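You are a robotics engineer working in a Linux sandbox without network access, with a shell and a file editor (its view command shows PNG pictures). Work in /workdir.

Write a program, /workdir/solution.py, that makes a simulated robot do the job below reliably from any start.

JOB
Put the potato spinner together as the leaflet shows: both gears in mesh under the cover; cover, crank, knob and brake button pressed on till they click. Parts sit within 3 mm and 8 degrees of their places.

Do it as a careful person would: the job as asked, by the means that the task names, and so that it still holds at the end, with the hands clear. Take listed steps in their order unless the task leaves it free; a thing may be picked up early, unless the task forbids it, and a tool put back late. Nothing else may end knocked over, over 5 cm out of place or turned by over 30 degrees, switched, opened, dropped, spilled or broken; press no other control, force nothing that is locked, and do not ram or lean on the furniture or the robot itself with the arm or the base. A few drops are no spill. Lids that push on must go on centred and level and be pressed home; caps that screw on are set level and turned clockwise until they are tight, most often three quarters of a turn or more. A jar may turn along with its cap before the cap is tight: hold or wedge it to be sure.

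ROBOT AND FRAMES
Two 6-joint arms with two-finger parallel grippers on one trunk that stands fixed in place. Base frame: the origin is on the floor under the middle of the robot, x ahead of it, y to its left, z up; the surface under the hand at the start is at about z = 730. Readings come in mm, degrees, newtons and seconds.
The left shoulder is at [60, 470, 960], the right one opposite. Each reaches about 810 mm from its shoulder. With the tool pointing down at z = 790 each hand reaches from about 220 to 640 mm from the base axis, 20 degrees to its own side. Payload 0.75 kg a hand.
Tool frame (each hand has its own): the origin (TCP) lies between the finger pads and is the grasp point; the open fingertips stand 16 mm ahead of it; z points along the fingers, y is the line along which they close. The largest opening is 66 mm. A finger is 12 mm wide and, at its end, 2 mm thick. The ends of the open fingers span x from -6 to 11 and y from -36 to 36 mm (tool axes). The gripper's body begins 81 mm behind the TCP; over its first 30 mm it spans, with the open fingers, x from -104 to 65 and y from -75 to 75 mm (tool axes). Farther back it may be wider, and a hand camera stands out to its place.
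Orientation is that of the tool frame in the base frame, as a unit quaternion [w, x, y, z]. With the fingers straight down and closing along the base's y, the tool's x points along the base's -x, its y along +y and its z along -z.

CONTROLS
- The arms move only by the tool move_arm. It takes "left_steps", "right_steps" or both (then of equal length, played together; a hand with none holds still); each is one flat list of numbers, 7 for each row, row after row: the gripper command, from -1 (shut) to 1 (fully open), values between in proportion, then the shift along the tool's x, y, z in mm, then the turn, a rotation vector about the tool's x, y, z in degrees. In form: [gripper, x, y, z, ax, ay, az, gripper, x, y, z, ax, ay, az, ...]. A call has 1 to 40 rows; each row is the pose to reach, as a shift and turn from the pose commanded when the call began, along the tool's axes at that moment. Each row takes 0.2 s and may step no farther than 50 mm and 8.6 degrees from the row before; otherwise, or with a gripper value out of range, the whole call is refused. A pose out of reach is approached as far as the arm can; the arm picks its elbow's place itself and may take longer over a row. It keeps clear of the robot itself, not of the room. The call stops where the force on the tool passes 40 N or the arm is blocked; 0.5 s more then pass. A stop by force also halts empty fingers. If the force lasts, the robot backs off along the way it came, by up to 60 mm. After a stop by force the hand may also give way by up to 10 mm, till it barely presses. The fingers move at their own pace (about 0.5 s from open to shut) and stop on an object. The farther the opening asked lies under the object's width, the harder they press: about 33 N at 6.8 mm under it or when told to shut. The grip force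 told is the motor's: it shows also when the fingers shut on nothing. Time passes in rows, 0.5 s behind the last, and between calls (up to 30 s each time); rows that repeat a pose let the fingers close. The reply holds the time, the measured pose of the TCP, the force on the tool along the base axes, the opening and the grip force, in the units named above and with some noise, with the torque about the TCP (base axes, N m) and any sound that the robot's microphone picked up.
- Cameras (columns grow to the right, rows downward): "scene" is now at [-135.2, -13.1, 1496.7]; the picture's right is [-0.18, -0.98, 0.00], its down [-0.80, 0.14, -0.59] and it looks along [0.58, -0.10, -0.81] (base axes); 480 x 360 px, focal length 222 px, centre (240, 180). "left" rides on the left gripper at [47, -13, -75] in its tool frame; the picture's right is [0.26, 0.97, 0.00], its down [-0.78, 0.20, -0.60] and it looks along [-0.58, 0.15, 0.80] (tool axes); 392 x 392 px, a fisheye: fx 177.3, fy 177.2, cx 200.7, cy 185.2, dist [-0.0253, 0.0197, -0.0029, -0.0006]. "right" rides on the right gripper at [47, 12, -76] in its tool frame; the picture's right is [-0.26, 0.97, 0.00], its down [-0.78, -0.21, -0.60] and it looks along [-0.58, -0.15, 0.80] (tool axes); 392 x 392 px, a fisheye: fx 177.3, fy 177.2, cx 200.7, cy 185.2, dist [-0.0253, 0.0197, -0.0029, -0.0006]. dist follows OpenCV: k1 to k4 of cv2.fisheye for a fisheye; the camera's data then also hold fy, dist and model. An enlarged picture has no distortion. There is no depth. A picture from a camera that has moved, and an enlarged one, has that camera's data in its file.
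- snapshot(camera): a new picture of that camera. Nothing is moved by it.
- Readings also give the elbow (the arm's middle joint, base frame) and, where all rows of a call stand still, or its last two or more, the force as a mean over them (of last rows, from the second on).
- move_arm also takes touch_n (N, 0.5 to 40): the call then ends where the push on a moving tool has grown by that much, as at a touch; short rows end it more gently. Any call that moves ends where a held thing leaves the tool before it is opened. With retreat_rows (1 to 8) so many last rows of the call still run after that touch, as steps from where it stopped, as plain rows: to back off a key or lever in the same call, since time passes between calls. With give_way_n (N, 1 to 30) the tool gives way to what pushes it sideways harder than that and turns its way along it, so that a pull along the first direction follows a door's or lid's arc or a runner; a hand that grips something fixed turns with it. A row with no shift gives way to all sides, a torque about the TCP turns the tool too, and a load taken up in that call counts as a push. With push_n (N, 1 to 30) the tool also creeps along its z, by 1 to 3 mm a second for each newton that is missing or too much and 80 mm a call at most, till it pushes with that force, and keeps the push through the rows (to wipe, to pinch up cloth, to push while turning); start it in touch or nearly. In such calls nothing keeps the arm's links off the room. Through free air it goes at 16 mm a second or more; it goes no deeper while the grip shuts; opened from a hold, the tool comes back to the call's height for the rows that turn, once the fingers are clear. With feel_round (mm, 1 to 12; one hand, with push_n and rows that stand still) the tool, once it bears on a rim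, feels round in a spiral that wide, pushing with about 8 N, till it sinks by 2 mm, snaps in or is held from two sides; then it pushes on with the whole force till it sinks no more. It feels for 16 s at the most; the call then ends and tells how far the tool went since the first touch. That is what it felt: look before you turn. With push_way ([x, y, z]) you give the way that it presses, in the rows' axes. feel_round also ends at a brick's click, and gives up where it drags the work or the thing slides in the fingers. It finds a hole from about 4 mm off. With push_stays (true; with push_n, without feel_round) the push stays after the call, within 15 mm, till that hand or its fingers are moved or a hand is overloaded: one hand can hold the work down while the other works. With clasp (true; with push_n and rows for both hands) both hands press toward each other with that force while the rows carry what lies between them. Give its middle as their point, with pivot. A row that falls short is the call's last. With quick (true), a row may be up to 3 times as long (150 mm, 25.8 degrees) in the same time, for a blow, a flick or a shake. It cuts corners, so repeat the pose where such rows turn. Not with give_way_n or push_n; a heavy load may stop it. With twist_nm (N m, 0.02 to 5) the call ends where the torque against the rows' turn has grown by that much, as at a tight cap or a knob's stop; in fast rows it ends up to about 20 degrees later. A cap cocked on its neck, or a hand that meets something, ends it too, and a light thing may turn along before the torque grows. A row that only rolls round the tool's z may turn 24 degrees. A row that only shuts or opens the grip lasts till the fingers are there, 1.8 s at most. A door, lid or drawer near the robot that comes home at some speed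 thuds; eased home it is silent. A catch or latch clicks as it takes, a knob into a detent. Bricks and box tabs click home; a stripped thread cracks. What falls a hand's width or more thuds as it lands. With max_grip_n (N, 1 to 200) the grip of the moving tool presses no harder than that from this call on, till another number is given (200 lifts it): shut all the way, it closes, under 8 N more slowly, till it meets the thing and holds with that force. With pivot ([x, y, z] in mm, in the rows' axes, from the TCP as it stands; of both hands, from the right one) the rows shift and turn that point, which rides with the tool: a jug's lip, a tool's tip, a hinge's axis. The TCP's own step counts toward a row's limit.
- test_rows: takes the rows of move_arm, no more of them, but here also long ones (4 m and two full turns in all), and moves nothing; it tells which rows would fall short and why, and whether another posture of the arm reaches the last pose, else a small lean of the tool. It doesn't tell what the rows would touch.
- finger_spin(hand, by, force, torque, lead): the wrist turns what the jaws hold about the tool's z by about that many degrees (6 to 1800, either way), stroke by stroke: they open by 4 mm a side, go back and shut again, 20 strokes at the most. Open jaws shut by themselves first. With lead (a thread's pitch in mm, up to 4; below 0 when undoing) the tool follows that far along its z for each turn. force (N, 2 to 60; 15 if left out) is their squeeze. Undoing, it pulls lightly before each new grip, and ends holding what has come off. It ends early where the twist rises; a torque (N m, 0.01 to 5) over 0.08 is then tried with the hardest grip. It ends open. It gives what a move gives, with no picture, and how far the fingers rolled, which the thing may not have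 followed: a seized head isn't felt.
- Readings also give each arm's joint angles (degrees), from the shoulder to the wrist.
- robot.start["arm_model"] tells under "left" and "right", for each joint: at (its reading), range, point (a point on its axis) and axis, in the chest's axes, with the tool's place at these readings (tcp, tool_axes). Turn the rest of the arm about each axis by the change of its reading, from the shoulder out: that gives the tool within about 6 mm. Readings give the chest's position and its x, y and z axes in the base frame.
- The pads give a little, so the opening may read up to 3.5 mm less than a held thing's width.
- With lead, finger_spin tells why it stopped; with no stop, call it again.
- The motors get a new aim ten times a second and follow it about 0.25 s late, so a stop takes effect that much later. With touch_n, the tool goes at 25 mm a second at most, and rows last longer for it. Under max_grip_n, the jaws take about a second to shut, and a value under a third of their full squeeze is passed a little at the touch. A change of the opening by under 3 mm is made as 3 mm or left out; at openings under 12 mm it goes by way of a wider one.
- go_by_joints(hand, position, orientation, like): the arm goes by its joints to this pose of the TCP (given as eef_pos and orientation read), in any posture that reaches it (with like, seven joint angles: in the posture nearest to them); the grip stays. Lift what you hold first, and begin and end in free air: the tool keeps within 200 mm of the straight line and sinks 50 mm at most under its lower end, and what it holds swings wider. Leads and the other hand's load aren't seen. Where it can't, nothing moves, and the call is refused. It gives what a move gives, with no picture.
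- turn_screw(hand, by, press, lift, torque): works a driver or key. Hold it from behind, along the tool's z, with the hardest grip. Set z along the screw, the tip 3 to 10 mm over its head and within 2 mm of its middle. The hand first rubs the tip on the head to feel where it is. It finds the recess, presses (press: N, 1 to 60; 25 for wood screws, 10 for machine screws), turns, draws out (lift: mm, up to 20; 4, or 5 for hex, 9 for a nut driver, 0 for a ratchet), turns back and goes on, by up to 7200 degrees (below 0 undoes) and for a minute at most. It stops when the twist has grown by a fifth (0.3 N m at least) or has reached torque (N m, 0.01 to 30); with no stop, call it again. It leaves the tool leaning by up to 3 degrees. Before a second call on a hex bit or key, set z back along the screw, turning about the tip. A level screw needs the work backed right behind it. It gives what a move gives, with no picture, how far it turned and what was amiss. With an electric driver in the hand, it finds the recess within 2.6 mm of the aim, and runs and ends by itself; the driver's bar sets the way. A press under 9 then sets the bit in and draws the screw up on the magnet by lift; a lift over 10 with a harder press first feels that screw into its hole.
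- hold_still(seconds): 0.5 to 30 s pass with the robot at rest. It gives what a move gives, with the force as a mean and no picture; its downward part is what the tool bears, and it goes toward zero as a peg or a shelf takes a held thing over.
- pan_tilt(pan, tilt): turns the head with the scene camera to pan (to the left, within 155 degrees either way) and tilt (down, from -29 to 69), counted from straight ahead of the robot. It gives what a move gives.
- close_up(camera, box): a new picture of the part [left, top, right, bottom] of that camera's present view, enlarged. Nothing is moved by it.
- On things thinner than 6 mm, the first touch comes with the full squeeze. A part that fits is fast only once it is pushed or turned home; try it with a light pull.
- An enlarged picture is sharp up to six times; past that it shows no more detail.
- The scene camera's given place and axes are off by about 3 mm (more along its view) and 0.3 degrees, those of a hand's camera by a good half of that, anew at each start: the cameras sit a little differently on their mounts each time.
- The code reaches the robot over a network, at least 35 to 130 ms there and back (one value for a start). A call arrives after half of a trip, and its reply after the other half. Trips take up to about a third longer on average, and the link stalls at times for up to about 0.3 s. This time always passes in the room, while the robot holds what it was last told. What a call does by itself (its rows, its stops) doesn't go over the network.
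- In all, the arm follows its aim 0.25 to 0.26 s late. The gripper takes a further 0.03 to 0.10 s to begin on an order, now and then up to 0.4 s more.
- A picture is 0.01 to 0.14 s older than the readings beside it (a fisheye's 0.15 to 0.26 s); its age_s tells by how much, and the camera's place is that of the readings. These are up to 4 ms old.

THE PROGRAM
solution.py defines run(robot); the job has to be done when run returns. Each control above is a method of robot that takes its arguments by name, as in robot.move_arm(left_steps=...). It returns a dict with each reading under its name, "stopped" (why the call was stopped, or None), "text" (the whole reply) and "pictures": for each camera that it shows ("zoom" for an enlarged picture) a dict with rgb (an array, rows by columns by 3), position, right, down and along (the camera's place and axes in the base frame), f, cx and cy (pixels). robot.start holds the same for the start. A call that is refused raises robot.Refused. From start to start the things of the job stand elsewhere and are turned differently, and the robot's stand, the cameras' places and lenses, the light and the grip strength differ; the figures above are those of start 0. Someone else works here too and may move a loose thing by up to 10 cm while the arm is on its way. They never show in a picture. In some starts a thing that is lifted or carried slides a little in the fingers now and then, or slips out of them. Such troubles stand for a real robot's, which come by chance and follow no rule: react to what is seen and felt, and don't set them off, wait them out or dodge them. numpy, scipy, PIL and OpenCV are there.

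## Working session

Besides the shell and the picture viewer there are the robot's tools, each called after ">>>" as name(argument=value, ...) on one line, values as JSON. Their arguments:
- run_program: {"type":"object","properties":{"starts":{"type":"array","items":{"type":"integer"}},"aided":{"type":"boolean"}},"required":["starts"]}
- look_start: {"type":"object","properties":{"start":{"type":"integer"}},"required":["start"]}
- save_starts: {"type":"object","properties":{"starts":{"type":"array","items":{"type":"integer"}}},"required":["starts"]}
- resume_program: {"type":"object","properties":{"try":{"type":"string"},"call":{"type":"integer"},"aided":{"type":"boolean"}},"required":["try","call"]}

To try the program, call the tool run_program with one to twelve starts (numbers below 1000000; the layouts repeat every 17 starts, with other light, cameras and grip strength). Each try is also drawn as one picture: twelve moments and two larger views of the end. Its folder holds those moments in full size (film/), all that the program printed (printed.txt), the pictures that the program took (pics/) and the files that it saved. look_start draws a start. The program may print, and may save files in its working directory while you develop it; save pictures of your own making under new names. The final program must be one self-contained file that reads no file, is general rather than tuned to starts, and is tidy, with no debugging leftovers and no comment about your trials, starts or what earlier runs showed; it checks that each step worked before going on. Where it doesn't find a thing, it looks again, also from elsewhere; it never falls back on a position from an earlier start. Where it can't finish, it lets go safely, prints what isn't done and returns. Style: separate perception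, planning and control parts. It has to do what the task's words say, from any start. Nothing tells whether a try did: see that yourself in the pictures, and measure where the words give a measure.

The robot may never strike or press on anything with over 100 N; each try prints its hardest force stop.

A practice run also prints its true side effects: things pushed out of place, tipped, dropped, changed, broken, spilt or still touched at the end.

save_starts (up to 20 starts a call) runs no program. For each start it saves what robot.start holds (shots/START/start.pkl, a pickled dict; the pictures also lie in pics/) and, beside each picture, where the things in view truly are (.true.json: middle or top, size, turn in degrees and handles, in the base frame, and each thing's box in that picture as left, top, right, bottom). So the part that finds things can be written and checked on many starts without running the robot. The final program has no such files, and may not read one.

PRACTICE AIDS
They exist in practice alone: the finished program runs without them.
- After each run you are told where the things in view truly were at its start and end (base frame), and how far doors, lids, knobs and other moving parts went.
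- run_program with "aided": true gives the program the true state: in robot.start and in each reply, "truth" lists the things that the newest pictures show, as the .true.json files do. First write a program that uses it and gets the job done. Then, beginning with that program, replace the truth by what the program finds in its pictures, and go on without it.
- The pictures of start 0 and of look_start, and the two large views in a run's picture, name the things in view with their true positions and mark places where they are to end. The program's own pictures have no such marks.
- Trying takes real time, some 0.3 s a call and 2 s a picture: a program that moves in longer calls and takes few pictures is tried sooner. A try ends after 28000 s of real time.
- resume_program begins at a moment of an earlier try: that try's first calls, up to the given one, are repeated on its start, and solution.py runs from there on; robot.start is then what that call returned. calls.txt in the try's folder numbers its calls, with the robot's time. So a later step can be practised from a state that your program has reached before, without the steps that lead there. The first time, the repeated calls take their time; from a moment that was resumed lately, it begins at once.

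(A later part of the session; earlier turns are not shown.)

```bash
cd /workdir; cat src/d_parts.py src/e_linkage.py src/f_space.py
```

```text
from b_shapes import *
# ============================================================================
# The kit: its parts, how they can be held and where each one belongs
# ============================================================================

TABLE = 730.0
WIDEST = 66.0
DOWN = turn(y=180)
FINGERTIP = np.array([1.5, 0.0, 16.0])
TILTS = np.arange(-40, 41, 10.0)


def finger_shape(gap, margin=0.0):
    """Both fingers in the tool's frame."""
    def ring(half_width, thickness, x, setback, z, side):
        return oblong(half_width + margin, thickness / 2 + margin) + [x, side * (gap / 2 + setback + thickness / 2)], z
    tip = FINGERTIP[2] + margin
    return Shape(*[loft(ring(24, 22, 0, 4, -75, side), ring(28, 22, 0, 4, -48, side), ring(6, 1.5, FINGERTIP[0], 0, tip, side),
                        ring(-margin, -2 * margin, FINGERTIP[0], 0, tip, side)) for side in (1, -1)])


class Grip:
    """The fingers close across `width` mm round the z axis of `frame`, with their lowest corner at its origin."""

    def __init__(self, frame, width, azimuths, tilts=TILTS, makeshift=False):
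        self.width, self.opening, self.makeshift = width, min(WIDEST, width + 14), makeshift
        self.holds = np.array([frame @ self._hold(azimuth, tilt) for azimuth in azimuths for tilt in tilts])

    @staticmethod
    def _hold(azimuth, tilt):
        rise = 5 * abs(np.cos(np.radians(tilt))) + 6 * abs(np.sin(np.radians(tilt)))
        return shift(z=rise) @ turn(z=azimuth) @ turn(y=-tilt) @ DOWN @ shift(*(5 * UP - FINGERTIP))


class Part:
    """`period` is the turn after which it fits again (0: any turn). `rest` is its pose when it lies on the table."""

    def __init__(self, name, shape, period, grips, colour=None, rest=np.eye(4), hull=None):
        self.name, self.shape, self.period, self.grips, self.colour, self.rest = name, shape, period, grips, colour, rest
        self.hull = hull or shape
        self.skin = self.hull.skin(max(4.0, self.hull.radius / 10))
        self.twins = np.array([turn(z=angle) for angle in np.arange(0, 360, period or 15)])
        self.ways = [(grip, hold) for grip in grips for hold in grip.holds]
        self.middle = apply(rest, self.hull.middle) * [1, 1, 0]
        self.radius = np.linalg.norm((apply(rest, self.hull.points) - self.middle)[:, :2], axis=1).max()
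        self.lies = rest[2, 2] < 0.5
        self.stands = [turn(z=angle) @ shift(*-self.middle) @ rest for angle in np.arange(0, 360 if self.lies else period or 1, 15)]
        self.stands += [np.eye(4)] * int(self.lies)

    def twin(self, frame, like):
        """Of the poses in which the part fits as it does in `frame`, the one turned most like another."""
        relative = frame[:3, :3].T @ like[:3, :3]
        angle = np.degrees(np.arctan2(relative[1, 0] - relative[0, 1], relative[0, 0] + relative[1, 1]))
        return frame @ turn(z=angle - wrap(angle, self.period) if self.period else angle)


def square_post(half_width, bottom, top, chamfer):
    side = oblong(1, 1)
    return loft((side * half_width, bottom), (side * half_width, top - 2), (side * (half_width - chamfer), top), (side * 0, top))


def pin(radius, bottom, top, at):
    return lathe((radius, bottom), (radius, top - 1.2), (radius - 1.1, top), (0, top), at=at, sides=24)


GEAR_SPAN, CRANK_SPAN, SOCKET = 45.7, 46.0, (-11.9, -61.7)
BOWL_RIM = (92.0, 94.0)

SPINDLE = Shape(lathe((11.5, 2.3), (11.5, 77.6), (6.1, 77.6), (6.1, 89.5), (0, 89.5)), square_post(4.1, 89.5, 104, 1.25))
BASKET_WALL = lathe((68.4, 0), (70.4, 0), (80, 70), (76.5, 70), (68.4, 0), sides=48)
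BASKET_FLOOR = [*(lathe((r + 2.5, 2.3), (r - 2.5, 2.3)) for r in 23.2 + 9.9 * np.arange(5)),
                *(apply(turn(z=angle), loft((oblong(66, 2.1), 2.3), (oblong(0, 0), 2.3))) for angle in range(0, 180, 30))]
BOWL_FLOOR = [lathe((76.2, 2.5), (64.4, 2.5), sides=64), lathe((15.2, 5), (15.2, 11), (4, 11), (4, 18), (1.3, 21.2), (0, 21.2))]
COVER_OUTLINE = pear_outline(38.5, 23.7, 45.6)
LARGE_TEETH = gear_outline(24, [(27.1, 1.9), (30, 1.65), (32, 0.63)], 7.5)
SMALL_TEETH = gear_outline(12, [(12.05, 1.81), (15, 1.59), (17, 0.6)])

BOWL = Part("bowl", Shape(*BOWL_FLOOR, lathe(BOWL_RIM, (90, 94), sides=64)), 0, [Grip(shift(0, 88.6, 72) @ turn(x=-6), 3, (0, 180))],
            hull=Shape(*BOWL_FLOOR, lathe((80, 0), (82, 0), BOWL_RIM, (90, 94), (80, 0), sides=48)))
BASKET = Part("basket", Shape(BASKET_WALL, *SPINDLE.lofts, *BASKET_FLOOR), 90, [Grip(shift(z=56), 23, range(0, 90, 15))], colour="white",
              hull=Shape(BASKET_WALL, *SPINDLE.lofts, lathe((0, 0), (69, 0), (69, 2.3), (0, 2.3))))
LID = Part("lid", Shape(
    lathe((6.5, -2.1), (95, -2.1), (95, 0), (11.5, 0), (11.5, 3), (6.5, 3), (6.5, -2.1), sides=64),
    lathe((86, -13), (88, -13), (88, -2.1), sides=64),
    lathe((11.7, 0), (11.7, 3.4), (0, 3.4), at=(GEAR_SPAN, 0)), pin(3.9, 3.4, 22, (GEAR_SPAN, 0)),
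    lathe((12.7, 0), (12.7, 9.55), (9.4, 9.55), (9.4, 0.1), (0, 0.1), at=SOCKET), prism(oblong(4.9, 24.4), 0, 25, at=(-55.6, 0))),
    360, [Grip(shift(-55.6, 0, 4), 10, (90, 270))], colour="white", rest=shift(z=13))
SMALL_GEAR = Part("small gear", Shape(
    prism(SMALL_TEETH, 0, 9.7), loft((circle(9.93), 9.7), (circle(9.93), 16), (square(4.29), 16), (square(4.29), 9.7))),
    90, [Grip(shift(z=1), 33, (15, 45, 75))], colour="yellow")
LARGE_GEAR = Part("large gear", Shape(prism(LARGE_TEETH, 0, 9.8), lathe((9.9, 9.8), (9.9, 21), (0, 21)), square_post(6, 21, 34, 1.4)),
                  90, [Grip(shift(z=11.5), 20, range(0, 90, 15))], colour="orange")
COVER = Part("cover", Shape(loft((COVER_OUTLINE, 0), (COVER_OUTLINE, 24), (unit(COVER_OUTLINE) * 10.8, 24), (unit(COVER_OUTLINE) * 10.8, 22))),
             360, [Grip(shift(-43, 0, 5), 56, (0, 180))], colour="teal")
CRANK = Part("crank", Shape(
    lathe((0, 0), (13, 0), (13, 15), (0, 15)), prism(oblong(CRANK_SPAN / 2, 7.6), 0, 11.19, at=(CRANK_SPAN / 2, 0)),
    lathe((0, 0), (8.9, 0), (8.9, 11.2), (0, 11.2), at=(CRANK_SPAN, 0)), pin(3.8, 11.2, 28, (CRANK_SPAN, 0))),
    360, [Grip(shift(z=3), 26, (-15, 0, 15, 165, 180, 195)),
          Grip(shift(CRANK_SPAN, 0, 16), 8, range(0, 360, 30), makeshift=True)], colour="black")
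KNOB = Part("knob", Shape(lathe((4.5, 12), (4.5, 1.05), (5.6, 0), (10.96, 0), (10.96, 17.5), (13.5, 24), (13.5, 30), (9.86, 34), (0, 34))),
            0, [Grip(shift(z=19.5), 27, (0,), np.arange(-100, 101, 10.0))], colour="teal", rest=shift(z=12.7) @ turn(y=-84) @ shift(z=-17))
BUTTON = Part("brake button", Shape(lathe((0, 0), (9, 0), (9, 11), (12, 11), (12, 22), (9, 24), (0, 24))),
              0, [Grip(shift(z=11), 24, (0,))], colour="red")
PARTS = [BOWL, BASKET, LID, SMALL_GEAR, LARGE_GEAR, COVER, CRANK, KNOB, BUTTON]


class Step:
    """A part goes onto its base at `seat`. It engages `entry` mm above that, and clicks when it is pressed at `spot`."""

    def __init__(self, part, base, seat, entry, spot=None):
        self.part, self.base, self.seat, self.entry, self.spot = part, base, seat, entry, spot


LEAFLET = [Step(BASKET, BOWL, shift(z=11), 10), Step(LID, BASKET, shift(z=88), 21), Step(SMALL_GEAR, BASKET, shift(z=91), 13),
           Step(LARGE_GEAR, LID, shift(GEAR_SPAN, 0, 3.2), 18.8), Step(COVER, LID, shift(GEAR_SPAN, 0, 0), 15.5, (-25, 0, 24)),
           Step(CRANK, LARGE_GEAR, shift(z=22), 12, (0, 0, 15)), Step(KNOB, CRANK, shift(CRANK_SPAN, 0, 11.2), 16.8, (0, 0, 34)),
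           Step(BUTTON, LID, shift(*SOCKET, 0), 9.55, (0, 0, 24))]
from a_geometry import *
# ============================================================================
# Planning: the arms' kinematics
# ============================================================================


def spun(axis, angles):
    """Rotation matrices about the x, y or z axis (0, 1, 2) for an array of angles."""
    angles = np.radians(angles)
    first, second = (axis + 1) % 3, (axis + 2) % 3
    matrices = np.zeros(np.shape(angles) + (3, 3))
    matrices[..., axis, axis] = 1
    matrices[..., first, first] = matrices[..., second, second] = np.cos(angles)
    matrices[..., second, first], matrices[..., first, second] = np.sin(angles), -np.sin(angles)
    return matrices


class Linkage:
    """Waist, shoulder, elbow, forearm roll, wrist pitch and tool roll. All methods take arrays of poses too."""

    def __init__(self, start, side):
        model = start["arm_model"][side]
        used = [0, 1, 3, 4, 5, 6]
        shoulder, elbow, wrist = np.array(model["point"])[[1, 3, 5]]
        self.shoulder = shoulder + start["chest position"]
        self.upper, self.fore, self.hand = length(elbow - shoulder), length(wrist - elbow), length(model["tcp"] - wrist)
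        self.crook = model["at"][3] - angle_between(elbow - shoulder, wrist - elbow)
        self.limits = np.array(model["range"])[used]
        self.senses = np.array([np.sign(model["axis"][0][2]), 1, 1, np.sign(model["axis"][4] @ (wrist - elbow)), 1,
                                np.sign(model["axis"][6] @ (model["tcp"] - wrist))])
        self.used = used

    def bones(self, joints):
        """The elbow, the wrist and the tool's pose."""
        waist, shoulder, elbow, forearm, pitch, roll = np.moveaxis(np.asarray(joints, float), -1, 0)
        swung = spun(2, waist)
        fore = swung @ spun(1, shoulder + elbow)
        elbow = self.shoulder + self.upper * (swung @ spun(1, shoulder + self.crook))[..., 2]
        wrist = elbow + self.fore * fore[..., 2]
        tool = np.zeros(np.shape(waist) + (4, 4))
        tool[..., :3, :3] = fore @ spun(2, forearm) @ spun(1, pitch) @ spun(2, roll)
        tool[..., :3, 3], tool[..., 3, 3] = wrist + self.hand * tool[..., :3, 2], 1
        return elbow, wrist, tool

    def tool(self, joints):
        return self.bones(joints)[2]

    def joints(self, tool):
        """The joint angles for a pose of the tool. Where it is out of reach, the elbow comes out straight."""
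        x, y, z = np.moveaxis(tool[..., :3, 3] - self.hand * tool[..., :3, 2] - self.shoulder, -1, 0)
        cosine = (x * x + y * y + z * z - self.upper ** 2 - self.fore ** 2) / (2 * self.upper * self.fore)
        bend = np.arccos(np.clip(cosine, -1, 1))
        lean = np.arctan2(np.hypot(x, y), z) - np.arctan2(self.fore * np.sin(bend), self.upper + self.fore * np.cos(bend))
        waist, lean, bend = np.degrees([np.arctan2(y, x), lean, bend])
        rest = np.swapaxes(spun(2, waist) @ spun(1, lean + bend), -1, -2) @ tool[..., :3, :3]
        wrist = np.degrees([np.arctan2(rest[..., 1, 2], rest[..., 0, 2]), np.arccos(np.clip(rest[..., 2, 2], -1, 1)),
                            np.arctan2(rest[..., 2, 1], -rest[..., 2, 0])])
        return np.stack([waist, lean - self.crook, bend + self.crook, *wrist], axis=-1)

    def jacobian(self, joints):
        """The tool's shift and turn for each degree of each joint."""
        tool = self.tool(joints)
        return np.column_stack([difference(moved, tool) * 100 for moved in self.tool(joints + np.eye(6) / 100)])
from d_parts import *
from e_linkage import *
# ============================================================================
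# Planning: free space, postures and paths
# ============================================================================

PLATFORM = (205.0, 790.0)
GRIPPER = Shape(prism(oblong(32, 75), -100, -72, at=(-3, 0)), prism(oblong(14, 30), -95, -70, at=(52, 0)),
                prism(oblong(38, 28), -140, -90, at=(-72, 0)), prism(oblong(36, 40), -215, -100)).skin(15.0)


class Relief:
    """A map of how high the things on the table stand."""

    CELL, CORNER, SIZE = 2.0, np.array([0.0, -760.0]), (460, 760)

    def __init__(self, places, cleared):
        heights = np.full(self.SIZE, TABLE, np.float32)
        triangles = np.concatenate([np.zeros((0, 3, 3)), *(apply(frame, part.hull.triangles) for part, frame in places.items())])
        tops = triangles[:, :, 2].max(axis=1)
        for index in np.argsort(tops):
            cv2.fillConvexPoly(heights, self.cells(triangles[index])[:, ::-1], float(tops[index]))
        heights[:int(PLATFORM[0] / self.CELL)] = PLATFORM[1]
        self.bare, self.near, self.wide = heights, self.grown(heights, 5), self.grown(heights, 14)
        self.cleared = np.zeros(self.SIZE, np.uint8)
        cv2.fillConvexPoly(self.cleared, cv2.convexHull(self.cells(cleared))[:, 0, ::-1], 1)
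        outside = cv2.distanceTransform(1 - self.cleared, cv2.DIST_L2, 3) * self.CELL
        behind = np.cumsum(self.cleared, axis=0) >= np.maximum(self.cleared.sum(axis=0), 1)
        unknown = TABLE + np.clip(outside * np.where(behind, 3, 1.5), 0, np.where(behind, 280, 70))
        self.doubtful = np.maximum(self.grown(heights, 26), unknown)

    def cells(self, points):
        cells = np.round((np.asarray(points)[..., :2] - self.CORNER) / self.CELL).astype(np.int32)
        return np.clip(cells, 0, np.array(self.SIZE, np.int32) - 1)

    def grown(self, heights, margin):
        size = 2 * int(margin / self.CELL) + 1
        return cv2.dilate(heights, cv2.getStructuringElement(cv2.MORPH_ELLIPSE, (size, size)))

    def clearance(self, heights, tools, points):
        """For each pose of the tool, how far the lowest of the points that ride with it is above a map."""
        moved = points @ np.swapaxes(tools[..., :3, :3], -1, -2) + tools[..., None, :3, 3]
        cells = self.cells(moved)
        return (moved[..., 2] - heights[cells[..., 0], cells[..., 1]]).min(axis=-1)


def strain(linkage, tools):
    """How awkward poses are for an arm; infinite where it cannot take them."""
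    waist, shoulder, elbow, forearm, pitch, roll = np.moveaxis(linkage.joints(tools), -1, 0)
    cost = 0.0
    for angle, least, easy, high, most in ((shoulder, -70, -40, 55, 66), (elbow, 36, 60, 150, 170), (pitch, 20, 40, 105, 120),
                                           (forearm, -150, -80, 80, 150), (roll, -166, -140, 140, 166), (waist, -120, -100, 100, 120)):
        excess = np.maximum(0, np.maximum((easy - angle) / (easy - least), (angle - high) / (most - high)))
        cost = cost + np.where(excess > 1, np.inf, 2 * excess ** 2)
    return cost


def raised(tools, height):
    return shift(z=height) @ tools


def trouble(linkage, relief, tools, opening, lift):
    """How hard it is to come down by `lift` to each of these poses with the fingers so far open."""
    cost = np.maximum(strain(linkage, tools), strain(linkage, raised(tools, lift)))
    cost += (np.degrees(np.arccos(np.clip(-tools[..., 2, 2], -1, 1))) / 28) ** 2
    cost[np.abs(tools[..., 2, 1]) > 0.15] = np.inf
    open_to = cost < 12
    cost[~open_to] = np.inf
    if relief is None or not open_to.any():
        return cost
    tools, fingers = tools[open_to], finger_shape(opening).skin(7.0)
    upper = np.r_[GRIPPER, fingers[fingers[:, 2] < -25]]
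    blocked = (relief.clearance(relief.near, tools, fingers) < -1) | (relief.clearance(relief.wide, tools, GRIPPER) < 8)
    doubt = np.clip(15 - relief.clearance(relief.doubtful, tools, upper), 0, 45) / 15
    cost[open_to] += np.where(blocked, np.inf, doubt)
    return cost


def within_reach(linkage, tool):
    """The pose, drawn in toward the shoulder as far as is needed to keep the elbow bent."""
    x, y, z = tool[:3, 3] - linkage.hand * tool[:3, 2] - linkage.shoulder
    share = min(1.0, np.sqrt(max(0.0, (0.97 * (linkage.upper + linkage.fore)) ** 2 - z * z)) / np.hypot(x, y))
    return shift(x * (share - 1), y * (share - 1)) @ tool


def route(linkage, relief, start, goal, riders):
    """Joint angles that lead from one pose up, over the things and down to another."""
    def climb(tool, height):
        steps = np.linspace(0, max(0.0, height - tool[2, 3]), 5)[1:]
        return [linkage.joints(tool)] + [linkage.joints(within_reach(linkage, raised(tool, step))) for step in steps if step > 0]

    for height in min(start[2, 3], goal[2, 3]) + np.arange(0, 330, 20):
        up, down = climb(start, height), climb(goal, height)[::-1]
        tools = linkage.tool(np.linspace(up[-1], down[0], 24))
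        if relief.clearance(relief.doubtful, tools, riders).min() > 22 or height > 1030:
            break
    return up[1:] + down
```

```bash
cd /workdir; cat src/g_sight.py src/h_arm.py
```

```text
from c_fit import *
from d_parts import *
from scipy.optimize import least_squares
import hooks as dev  # dev
# ============================================================================
# Perception: cameras, and finding the parts in their pictures
# ============================================================================

HUES = {"red": (357, 14), "orange": (26, 13), "yellow": (48, 12), "teal": (170, 20)}


def coloured(view, colour):
    """The pixels that may show a part of this colour."""
    hue, saturation, value = np.moveaxis(cv2.cvtColor(cv2.GaussianBlur(view.rgb, (0, 0), 0.8).astype(np.float32) / 255,
                                                      cv2.COLOR_RGB2HSV), -1, 0)
    light = np.percentile(value, 75)
    if colour == "black":
        return value < 0.62 * light
    if colour == "white":
        return (saturation < 0.25) & (value > 0.4 * light)
    centre, spread = HUES[colour]
    return (np.abs(wrap(hue - centre)) < spread) & (saturation > 0.4) & (value > 0.15 * light)


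def slid(view, shape, frame, pixels, level):
    """The pose moved by so many pixels, on its level or else at its distance."""
    middle = apply(frame, shape.middle)
    target = view.project(middle) + pixels
    moved = view.on_level(target, middle[2]) if level else view.eye + view.rays(target) * length(middle - view.eye)
    return shift(*(moved - middle)) @ frame


def search(view, shape, guesses, radius, prior, others=(), level=True, tries=4):
    """The best fit of a shape within `radius` mm of some guessed poses."""
    scale = view.scale_at(apply(guesses[0], shape.middle))
    factor = min(1.0, (26 + shape.radius / 3) / (shape.radius * scale))
    coarse = view.shrunk(factor)
    ranked = sorted(((*slide(coarse, shape, guess, radius * scale * factor + 1, others, 2.5), guess) for guess in guesses),
                    key=lambda entry: -entry[0])
    fits = []
    for _, pixels, guess in ranked[:tries]:
        guess = slid(coarse, shape, guess, pixels, level)
        rough = Fit([coarse], shape, guess, prior, others, reach=4).frame
        fits.append(Fit([view], shape, rough, prior, others, reach=max(4.0, 1.5 / factor), expected=guess))
    return max(fits, key=lambda fit: fit.score)


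def search_in_grip(view, shape, tool, frame, prior, others):
    """The best fit of a shape that may have slid and turned between the fingers."""
    scale = view.scale_at(apply(frame, shape.middle))
    factor = min(1.0, (26 + shape.radius / 3) / (shape.radius * scale))
    coarse, tip = view.shrunk(factor), tool @ shift(*FINGERTIP)
    slides = np.linspace(-14, 14, 2 * int(6 * scale * factor) + 5)
    guesses = np.array([tip @ shift(x, 0, z) @ turn(y=angle) @ inverse(tip) @ frame
                        for angle in range(-24, 25, 4) for x in slides for z in slides])
    merits, fits = rate(coarse, shape, frame, guesses, others), []
    for _ in range(4):
        guess = guesses[merits.argmax()]
        merits[np.linalg.norm(guesses[:, :3, 3] - guess[:3, 3], axis=1) + 30 * np.abs(guesses - guess)[:, :3, :3].max(axis=(1, 2)) < 5] = -1
        rough = Fit([coarse], shape, guess, prior, others, reach=4).frame
        fits.append(Fit([view], shape, rough, prior, others, reach=max(4.0, 1.5 / factor)))
    return max(fits, key=lambda fit: fit.score)


class Camera:
    def __init__(self, robot, name):
        self.robot, self.name = robot, name
        self.lens = View(robot.start["pictures"][name])

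    def view(self, picture):
        return View(picture)

    def aimed(self):
        return self.lens

    def snapshot(self):
        self.lens = self.view(self.robot.snapshot(camera=self.name)["pictures"][self.name])
        return self.lens

    def close_up(self, points, margin):
        """A picture of these points and of `margin` mm round them, as much enlarged as they allow."""
        lens = self.aimed()
        local = apply(inverse(lens.frame), points)
        depth = np.maximum(local[:, 2:], 1.0)
        low, high = ((local[:, :2] - margin) / depth).min(axis=0), ((local[:, :2] + margin) / depth).max(axis=0)
        share = max(np.max((high - low) * lens.focal / lens.size), 1 / 6)
        box = lens.box_for((low + high) / 2 + np.outer([-0.5, 0.5], lens.size / lens.focal * share))
        if share > 0.8 or np.any(box[1] - box[0] < 12):
            return self.snapshot()
        return self.view(self.robot.close_up(camera=self.name, box=box.ravel().tolist())["pictures"]["zoom"])


class HandCamera(Camera):
    """Also learns, from things that it sees standing on the table, how far its arm's joints and its own mount are off."""

    SPREAD = np.array([1.5, 1.0, 1.0, 2.5, 2.0, 2.0, 1.5, 1.5, 1.5, 0.2, 0.2, 0.2])
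    UNEXPLAINED = np.diag(np.square([0.8, 0.8, 0.8, 0.25, 0.25, 0.25]))

    def __init__(self, robot, arm):
        super().__init__(robot, arm.side)
        self.arm, self.given = arm, inverse(arm.reading) @ self.lens.frame
        self.errors, self.anchors, self.sightings = np.zeros(12), [], []

    def mounted(self, errors):
        return nudged(self.given, errors[6:])

    @property
    def frame(self):
        return self.arm.tool @ self.mounted(self.errors)

    @property
    def doubt(self):
        """About how many degrees the camera may still be off."""
        return 0.6 + 3.0 / (1 + len(self.sightings)) ** 2

    def view(self, picture):
        view = View(picture, self.frame @ inverse(self.arm.reading @ self.given) @ camera_frame(picture))
        view.blockers = [(finger_shape(self.arm.gap, 2.0), self.arm.tool)]
        return view

    def aimed(self):
        self.lens.frame = self.frame
        return self.lens

    def learn(self, fit, anchor, spread):
        """Takes in the fit of a thing that stands within `spread` mm of the pose `anchor`. Returns the world's correction."""
        known = [index for index, (other, _) in enumerate(self.anchors) if other is anchor]
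        if not known:
            self.anchors.append((anchor, spread))
        before = self.frame
        weight = np.linalg.cholesky(np.linalg.inv(np.linalg.inv(fit.information) + self.UNEXPLAINED)).T
        self.sightings.append((known[0] if known else len(self.anchors) - 1, self.arm.joints, inverse(before) @ fit.frame, weight))
        start = np.r_[self.errors, np.zeros(3 * len(self.anchors))]
        self.errors = least_squares(self._misfit, start, x_scale=1.0, max_nfev=12).x[:12]
        self.arm.offsets = self.errors[:6]
        return self.frame @ inverse(before)

    def _misfit(self, unknowns):
        errors, moves = unknowns[:12], unknowns[12:].reshape(-1, 3)
        index, joints, seen, weights = map(np.array, zip(*self.sightings))
        found = self.arm.linkage.tool(joints + errors[:6]) @ self.mounted(errors) @ seen
        anchors, spreads = map(np.array, zip(*self.anchors))
        expected = Rotation.from_rotvec(np.radians(moves[index, 2:] * UP)).as_matrix() @ anchors[index, :3, :3]
        turned = np.degrees(Rotation.from_matrix(found[:, :3, :3] @ np.swapaxes(expected, 1, 2)).as_rotvec())
        miss = np.einsum("nij,nj->ni", weights, np.c_[found[:, :3, 3] - anchors[index, :3, 3] - moves[index] * [1, 1, 0], turned])
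        miss /= (1 + np.sum(miss ** 2, axis=1, keepdims=True) / 60) ** 0.25
        return np.r_[miss.ravel(), errors / self.SPREAD, (moves[:, :2] / spreads[:, None]).ravel(), moves[:, 2] / 90]
from e_linkage import *
from f_space import *
import hooks as dev  # dev
# ============================================================================
# Control: one arm
# ============================================================================

WAIST_PLAY = 0.2
GAIN, BAND = 0.5, 0.5
STIFFNESS = np.array([0.75, 3.5, 3.5, 0.18, 0.65, 0.18])


class Arm:
    """Moves one arm. Its joints read a little off (`offsets`) and stick, so that they trail their aim (`lag`)."""

    def __init__(self, robot, side):
        self.robot, self.side = robot, side
        self.linkage = Linkage(robot.start, side)
        self.offsets, self.lag, self.opening = np.zeros(6), np.zeros(6), WIDEST
        self.tip = shift(*FINGERTIP)
        self.read(robot.start)

    def read(self, reply):
        w, x, y, z = reply[self.side + "_orientation"]
        self.reading = pose(reply[self.side + "_eef_pos"], Rotation.from_quat([x, y, z, w]).as_matrix())
        self.joints = self.linkage.joints(self.reading)
        self.force = np.array(reply.get(self.side + "_mean force", reply[self.side + "_contact_force"]))
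        self.gap = reply[self.side + "_finger_gap"]
        self.reply = reply

    @property
    def tool(self):
        return self.linkage.tool(self.joints + self.offsets)

    def way_to(self, tool):
        """The change of the joints that takes the tool to a pose."""
        return self.linkage.joints(tool) - self.offsets - self.joints

    def send(self, changes, rests=1, **options):
        """One call, whose rows change the joints' aim by so much. Tells whether it ran to its end."""
        before, aim = self.joints, self.joints + self.lag
        steps = inverse(self.linkage.tool(aim)) @ self.linkage.tool(aim + np.array([*changes, *[changes[-1]] * rests]))
        rows = [[2 * self.opening / WIDEST - 1, *step[:3, 3], *rotation_vector(step)] for step in steps]
        self.read(self.robot.move_arm(**{self.side + "_steps": [float(value) for value in np.ravel(rows)]}, **options))
        self.lag = np.zeros(6) if self.reply["stopped"] else self.lag + changes[-1] + before - self.joints
        dev.moved(self)  # dev
        return not self.reply["stopped"]

    def grip(self, opening):
        self.opening = float(np.clip(opening, 0, WIDEST))
        self.send([np.zeros(6)], rests=3)

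    def follow(self, path):
        """Moves smoothly through a list of true joint angles."""
        path = np.array([self.joints, *(np.array(path) - self.offsets)])
        dense = np.concatenate([np.linspace(a, b, 12, endpoint=False) for a, b in zip(path, path[1:])] + [path[-1:]])
        tools = self.linkage.tool(dense)
        steps = np.array([difference(b, a) for a, b in zip(tools, tools[1:])])
        effort = np.max([np.linalg.norm(steps[:, :3], axis=1) / 28, np.linalg.norm(steps[:, 3:], axis=1) / 5,
                         np.abs(np.diff(dense, axis=0)).max(axis=1) / 7], axis=0)
        spent = np.r_[0, np.cumsum(effort + 1e-9)]
        count = int(np.ceil(spent[-1])) + 1
        share = np.linspace(0, 1, count + 1)[1:]
        share -= 0.5 * np.sin(2 * np.pi * share) / (2 * np.pi)
        rows = np.column_stack([np.interp(share * spent[-1], spent, column) for column in dense.T])
        origin = path[0]
        for first in range(0, count, 20):
            chunk = rows[first:first + 20]
            if not self.send(chunk - origin, rests=int(first + 20 >= count)):
                return False
            origin = chunk[-1]
        self.lag = np.clip(self.lag, -2.5, 2.5)
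        return True

    def straight(self, tool):
        """Moves along a straight line."""
        start, step = self.tool, difference(tool, self.tool)
        return self.follow([self.linkage.joints(nudged(start, step * share)) for share in (0.25, 0.5, 0.75, 1)])

    def miss(self, tool):
        """How far the working point is from where it would be with the tool at a pose, and the turn that is left."""
        return difference(tool @ self.tip, self.tool @ self.tip)

    def correct(self, tool, drop=0.0):
        """One small step: part of the way to the vertical line through a pose, and `drop` mm down."""
        miss, aim = self.miss(tool), self.joints + self.lag
        aside = miss[:2] * (GAIN if length(miss[:2]) < 2 else 0.8)
        turned = miss[3:] * np.clip(1 - BAND / (length(miss[3:]) + 1e-9), 0, 0.8)
        moved = nudged(self.linkage.tool(aim) @ self.tip, np.r_[aside, -drop, turned]) @ inverse(self.tip)
        change = self.linkage.joints(moved) - aim
        self.lag[0] = np.clip(self.lag[0], -WAIST_PLAY, WAIST_PLAY)
        if abs(change[0]) > 0.02:
            change[0] += np.sign(change[0]) * WAIST_PLAY - self.lag[0]
        count = int(np.ceil(max(np.abs(change).max() / 2, abs(drop) / 8, 1)))
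        return self.send([change * (row + 1) / count for row in range(count)])

    def lower(self, tool, tolerance=0.8, resistance=12.0):
        """Comes down the vertical line to a pose. Tells whether it got there without meeting anything."""
        for attempt in range(40):
            miss = self.miss(tool)
            height, aside = -miss[2], length(miss[:2]) + max(0.0, length(miss[3:]) - 0.8) - attempt / 30
            if height < 0.8 and aside < tolerance:
                break
            drop = min(height, max(2.5, height / 2.5)) if aside < tolerance + height / 5 else 0.0
            if not self.correct(tool, max(drop, 0)) or self.force[2] > resistance:
                return False
        return True

    def rise(self, height):
        """Goes straight up. The shoulder sticks the longest, so its aim leads until it gives."""
        start, joints = self.tool, self.joints
        for lead in (0.9, 0.4, 0.4, 0.4, 0.4, 0.4, 0.4, 0.4):
            if self.joints[1] < joints[1] - 0.1:
                break
            self.send([np.array([0, -lead, 0, 0, 0, 0])], rests=0)
        done = 0.0
        while done < height:
            step = min(5 + done, height - done)
            self.correct(within_reach(self.linkage, raised(start, done)), -step)
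            done += step

    def push(self, drop):
        """Lowers the aim, whatever the tool does."""
        aim = self.joints + self.lag
        return self.send([self.linkage.joints(shift(z=-drop) @ self.linkage.tool(aim)) - aim], rests=2)

    def lean(self, force):
        """Changes the aim so that the working point presses with this much more force, a vector in N."""
        points = (self.linkage.tool(self.joints + np.r_[np.zeros((1, 6)), np.eye(6) / 100]) @ self.tip)[:, :3, 3]
        change = np.degrees(points[1:] - points[0]) / 10 @ force / STIFFNESS
        count = int(np.ceil(np.abs(change).max() / 1.5))
        return self.send([change * (row + 1) / count for row in range(count)], rests=2)
```

```bash
cd /workdir; cat src/i_plan.py src/j_hand.py
```

```text
from f_space import *
# ============================================================================
# Planning: which hand takes which part, how, and where it goes
# ============================================================================

HOVER = 60.0
REGRIP = 2.5


class Move:
    """An arm takes a part at `source` by `hold` and sets it down at `goal`, which is a stop on the way unless `final`."""

    def __init__(self, side, source, grip, hold, goal, final, cost):
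        self.side, self.source, self.grip, self.hold, self.goal, self.final, self.cost = side, source, grip, hold, goal, final, cost


def hold_costs(linkages, relief, part, frames):
    """For each pose of the part, arm and way to hold it: the least trouble, and the twin pose that has it."""
    twins = np.asarray(frames)[:, None, None] @ part.twins[:, None]
    costs = np.stack([np.concatenate([trouble(linkage, relief, twins @ grip.holds, grip.opening, HOVER) + grip.makeshift
                                      for grip in part.grips], axis=-1) for linkage in linkages.values()], axis=1)
    return costs.min(axis=2), costs.argmin(axis=2)


def next_move(linkages, relief, part, frame, goals, stops):
    """The first move on the easiest way to one of the goals, with up to two regrips at the stops."""
    taking, twins = hold_costs(linkages, relief, part, [frame])
    ending, end_twins = hold_costs(linkages, relief, part, goals)
    ending[..., [grip.makeshift for grip, _ in part.ways]] = np.inf
    ends = list(goals)
    if len(stops) and np.min(taking + ending) > REGRIP:
        stopping, stop_twins = hold_costs(linkages, relief, part, stops)
        ahead = ending.min(axis=0)
        for _ in range(2):
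            by_stop = stopping + REGRIP + np.min(stopping + ahead, axis=(1, 2), keepdims=True)
            ahead = np.minimum(ahead, by_stop.min(axis=0))
        ending, end_twins, ends = np.r_[ending, by_stop], np.r_[end_twins, stop_twins], [*goals, *stops]
    total = taking + ending
    end, arm, way = np.unravel_index(total.argmin(), total.shape)
    if np.isinf(total.min()):
        return None
    return Move(list(linkages)[arm], frame @ part.twins[twins[0, arm, way]], *part.ways[way],
                ends[end] @ part.twins[end_twins[end, arm, way]], end < len(goals), total.min())


def poke(linkage, relief, point):
    """The easiest pose in which the shut fingers press on a point, the corner that touches it, and the trouble."""
    turns = [(azimuth, tilt) for azimuth in range(0, 360, 15) for tilt in TILTS]
    corners = [shift(*FINGERTIP) @ shift(5 * np.sign(tilt)) for _, tilt in turns]
    tools = np.array([shift(*point) @ turn(z=azimuth) @ turn(y=-tilt) @ DOWN @ inverse(corner)
                      for (azimuth, tilt), corner in zip(turns, corners)])
    cost = trouble(linkage, relief, raised(tools, 2), 0, HOVER) + (linkage.joints(tools)[:, 5] / 120) ** 2
    return tools[cost.argmin()], corners[cost.argmin()], cost.min()


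def free_stops(linkages, relief, part, count=9):
    """Poses in which the part can be set down on free table, spread over the area that the arms reach."""
    points = np.mgrid[250:640:15, -450:450:15].reshape(2, -1).T.astype(float)
    cells = tuple(relief.cells(points).T)
    room, inset = (cv2.distanceTransform(np.uint8(mask), cv2.DIST_L2, 3)[cells] * relief.CELL
                   for mask in (relief.bare <= TABLE, relief.cleared))
    reach = np.array([np.linalg.norm(points - linkage.shoulder[:2], axis=1) for linkage in linkages.values()])
    merit = np.minimum(room - part.radius, 50) - np.maximum(reach.max(axis=0) - 600, 0) / 8
    merit[(room < part.radius + 12) | (inset < part.radius * 0.8)] = -np.inf
    stops = []
    while count and np.isfinite(merit.max()):
        point, count = points[merit.argmax()], count - 1
        merit[np.linalg.norm(points - point, axis=1) < 70] = -np.inf
        stops += [shift(*point, TABLE) @ stand for stand in part.stands]
    return stops


def vantage(linkage, relief, point, distance, roll=0.0, tilt=0.0):
    """A pose from which the hand's camera sees a point, as near to that roll and tilt as is easy."""
    turns = [(azimuth, lean) for azimuth in range(0, 360, 15) for lean in range(0, 51, 10)]
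    tools = np.array([shift(*point) @ turn(z=azimuth) @ turn(y=-lean) @ DOWN @ shift(-10, 0, -distance) for azimuth, lean in turns])
    cost = trouble(linkage, relief, tools, WIDEST, 0)
    cost += ((linkage.joints(tools)[:, 5] - roll) / 30) ** 2 + ((np.array(turns)[:, 1] - tilt) / 15) ** 2
    cost[relief.clearance(relief.doubtful, tools, FINGERTIP[None]) < 15] = np.inf
    return tools[cost.argmin()] if np.isfinite(cost.min()) else None


def seats(places, lid_frame):
    """Where every part of the leaflet belongs when the lid is at this pose."""
    frames = {BOWL: shift(z=TABLE - lid_frame[2, 3]) @ lid_frame}
    for step in LEAFLET:
        frames[step.part] = frames[step.base] @ step.seat
    return frames


def easiest_heading(linkages, places):
    """The direction in which the finished spinner should point, for all steps to be easy."""
    headings = np.arange(0, 360, 10.0)
    layouts = [seats(places, shift(*places[BOWL][:3, 3]) @ turn(z=angle)) for angle in headings]
    total = np.zeros(len(headings))
    for step in LEAFLET:
        taking = hold_costs(linkages, None, step.part, [places[step.part]])[0]
        ending = hold_costs(linkages, None, step.part, [layout[step.part] for layout in layouts])[0]
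        regrip = taking.min() + REGRIP * (3 if step.part is LID else 1.4)
        total += np.minimum(np.min(np.minimum(taking, regrip) + ending, axis=(1, 2)), 50)
    return headings[np.argmin(total + 0.5 * (np.roll(total, 1) + np.roll(total, -1)))]
from g_sight import *
from h_arm import *
from i_plan import *
# ============================================================================
# Control: a hand, which is an arm with its camera and what it holds
# ============================================================================


class Setback(Exception):
    """A step did not work out, and has to be begun again."""


class Bench:
    """What is known of the things on the table."""

    def __init__(self):
        self.places, self.anchors, self.built, self.cleared = {}, {}, [BOWL], np.zeros((0, 3))

    def note(self, part, frame, spread=40.0):
        """The part has come to stand at a new place, which is known within `spread` mm."""
        self.places[part], self.anchors[part] = frame, (frame, spread)

    def relief(self, *without):
        return Relief({part: frame for part, frame in self.places.items() if part not in without}, self.cleared)

    def others(self, *without):
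        return [(part.shape, frame) for part, frame in self.places.items() if part not in without]

    def group(self, part):
        return self.built if part in self.built else [part]

    def shape(self, part):
        """The part with all that is built together with it, in its own frame."""
        if part not in self.built:
            return part.shape
        into = inverse(self.places[part])
        lofts = {other: other.shape.lofts for other in self.built}
        if LID in lofts:
            lofts.update({BOWL: (), BASKET: SPINDLE.lofts})
        if COVER in lofts:
            lofts.update({BASKET: (), SMALL_GEAR: (), LARGE_GEAR: LARGE_GEAR.shape.lofts[1:]})
        return Shape(*[apply(into @ self.places[other], rings) for other in lofts for rings in lofts[other]])

    def refine(self, part, frame):
        change = frame @ inverse(self.places[part])
        for other in self.group(part):
            self.places[other] = change @ self.places[other]


def settled(frame, like):
    """The pose at the height and tilt of another one."""
    relative = frame[:3, :3] @ like[:3, :3].T
    angle = np.degrees(np.arctan2(relative[1, 0] - relative[0, 1], relative[0, 0] + relative[1, 1]))
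    return pose([*frame[:2, 3], like[2, 3]], rotation(angle * UP) @ like[:3, :3])


class Hand:
    def __init__(self, robot, side, bench):
        self.arm, self.bench = Arm(robot, side), bench
        self.camera = HandCamera(robot, self.arm)
        self.load, self.grasp = None, None

    @property
    def carried(self):
        return self.arm.tool @ self.grasp

    def travel(self, tool):
        riders = np.r_[GRIPPER, finger_shape(WIDEST).skin(10.0)]
        if self.load:
            riders = np.r_[riders, apply(self.grasp, self.load.skin)]
        if not self.arm.follow(route(self.arm.linkage, self.bench.relief(), self.arm.tool, tool, riders)):
            raise Setback("the arm met something on its way")
        if length(self.arm.miss(tool)[:3]) > 30:
            raise Setback("the arm fell short")

    def park(self):
        side = np.sign(self.arm.linkage.shoulder[1])
        self.travel(shift(*self.arm.linkage.shoulder) @ shift(260, 20 * side, 70) @ DOWN @ turn(z=180))

    def sight(self, part, radius=4.0, twist=0.0, detail=None):
        """Finds a part that stands within `radius` mm and `twist` degrees of its known place."""
        frame, shape = self.bench.places[part], self.bench.shape(part)
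        views = [self.camera.close_up(apply(frame, shape.points), radius + 6)]
        if detail is not None:
            views.append(self.camera.close_up(detail, 6))
        others = self.bench.others(*self.bench.group(part)) + ([(self.load.shape, self.carried)] if self.load else [])
        doubt, round_ = self.camera.doubt, not part.period and frame[2, 2] > 0.5
        twist = 0 if round_ else twist
        prior = leeway(radius + 2, 2 * doubt, doubt, 0.1 if round_ else twist / 2 + 3)
        guesses = [nudged(frame, np.r_[0, 0, 0, 0, 0, angle]) for angle in sorted(np.arange(-twist, twist + 1, 6), key=abs)]
        fit = search(views[0], shape, guesses, radius + 3 * doubt, prior, others)
        fit = Fit(views, shape, fit.frame, prior, others, reach=4)
        dev.sighted(self, part, views, shape, fit, others)  # dev
        if fit.score < 0.35:
            return None
        if length((fit.frame - self.bench.anchors[part][0])[:2, 3]) > 8 + 4 * doubt:
            self.bench.anchors[part] = settled(fit.frame, frame), 40.0
        found = self.camera.learn(fit, *self.bench.anchors[part]) @ fit.frame
        self.bench.refine(part, found)
        dev.learnt(self, part)  # dev
        return fit

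    def sight_load(self, radius=2.0):
        """Finds how the part sits in the fingers."""
        part, frame = self.load, self.carried
        view = self.camera.close_up(apply(frame, part.shape.points), radius + 4)
        prior = leeway(radius + 1, radius + 1, radius, radius + 1 if part.period else 0.2, frame[:3, 2])
        fit = search(view, part.shape, [frame], radius, prior, self.bench.others(), level=False)
        if fit.score < 0.7:
            wide = search_in_grip(view, part.shape, self.arm.tool, frame, prior / 4, self.bench.others())
            fit = wide if wide.score > fit.score + 0.04 else fit
        dev.held(self, view, fit)  # dev
        self.grasp = self.arm.tip = inverse(self.arm.tool) @ fit.frame
        return fit

    def pick(self, part, move):
        arm, bench, source, way = self.arm, self.bench, move.source, move.hold
        twin = inverse(bench.places[part]) @ source
        grasp = twin @ way
        arm.opening = WIDEST
        self.travel(raised(source @ way, HOVER))
        if not self.sight(part, 12, 12):
            raise Setback("the %s is not where it was" % part.name)
        arm.opening = move.grip.opening
        arm.lower(raised(bench.places[part] @ grasp, 22), tolerance=1.0)
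        self.sight(part)
        arm.lower(bench.places[part] @ grasp)
        dev.note('down', difference(bench.places[part] @ grasp, arm.tool), arm.force)  # dev
        arm.grip(0)
        dev.note('gap', arm.gap)  # dev
        self.load, self.grasp = part, inverse(arm.tool) @ bench.places.pop(part) @ twin
        arm.rise(20)
        self.sight_load()

    def goal(self, frame, height=0.0):
        """The tool's pose that has the load so far above a pose."""
        return raised(frame, height) @ inverse(self.grasp)

    def let_go(self):
        part, frame = self.load, self.carried
        self.arm.grip(self.arm.gap + 15)
        self.load, self.arm.tip = None, shift(*FINGERTIP)
        self.bench.note(part, frame)
        self.arm.rise(35)
```

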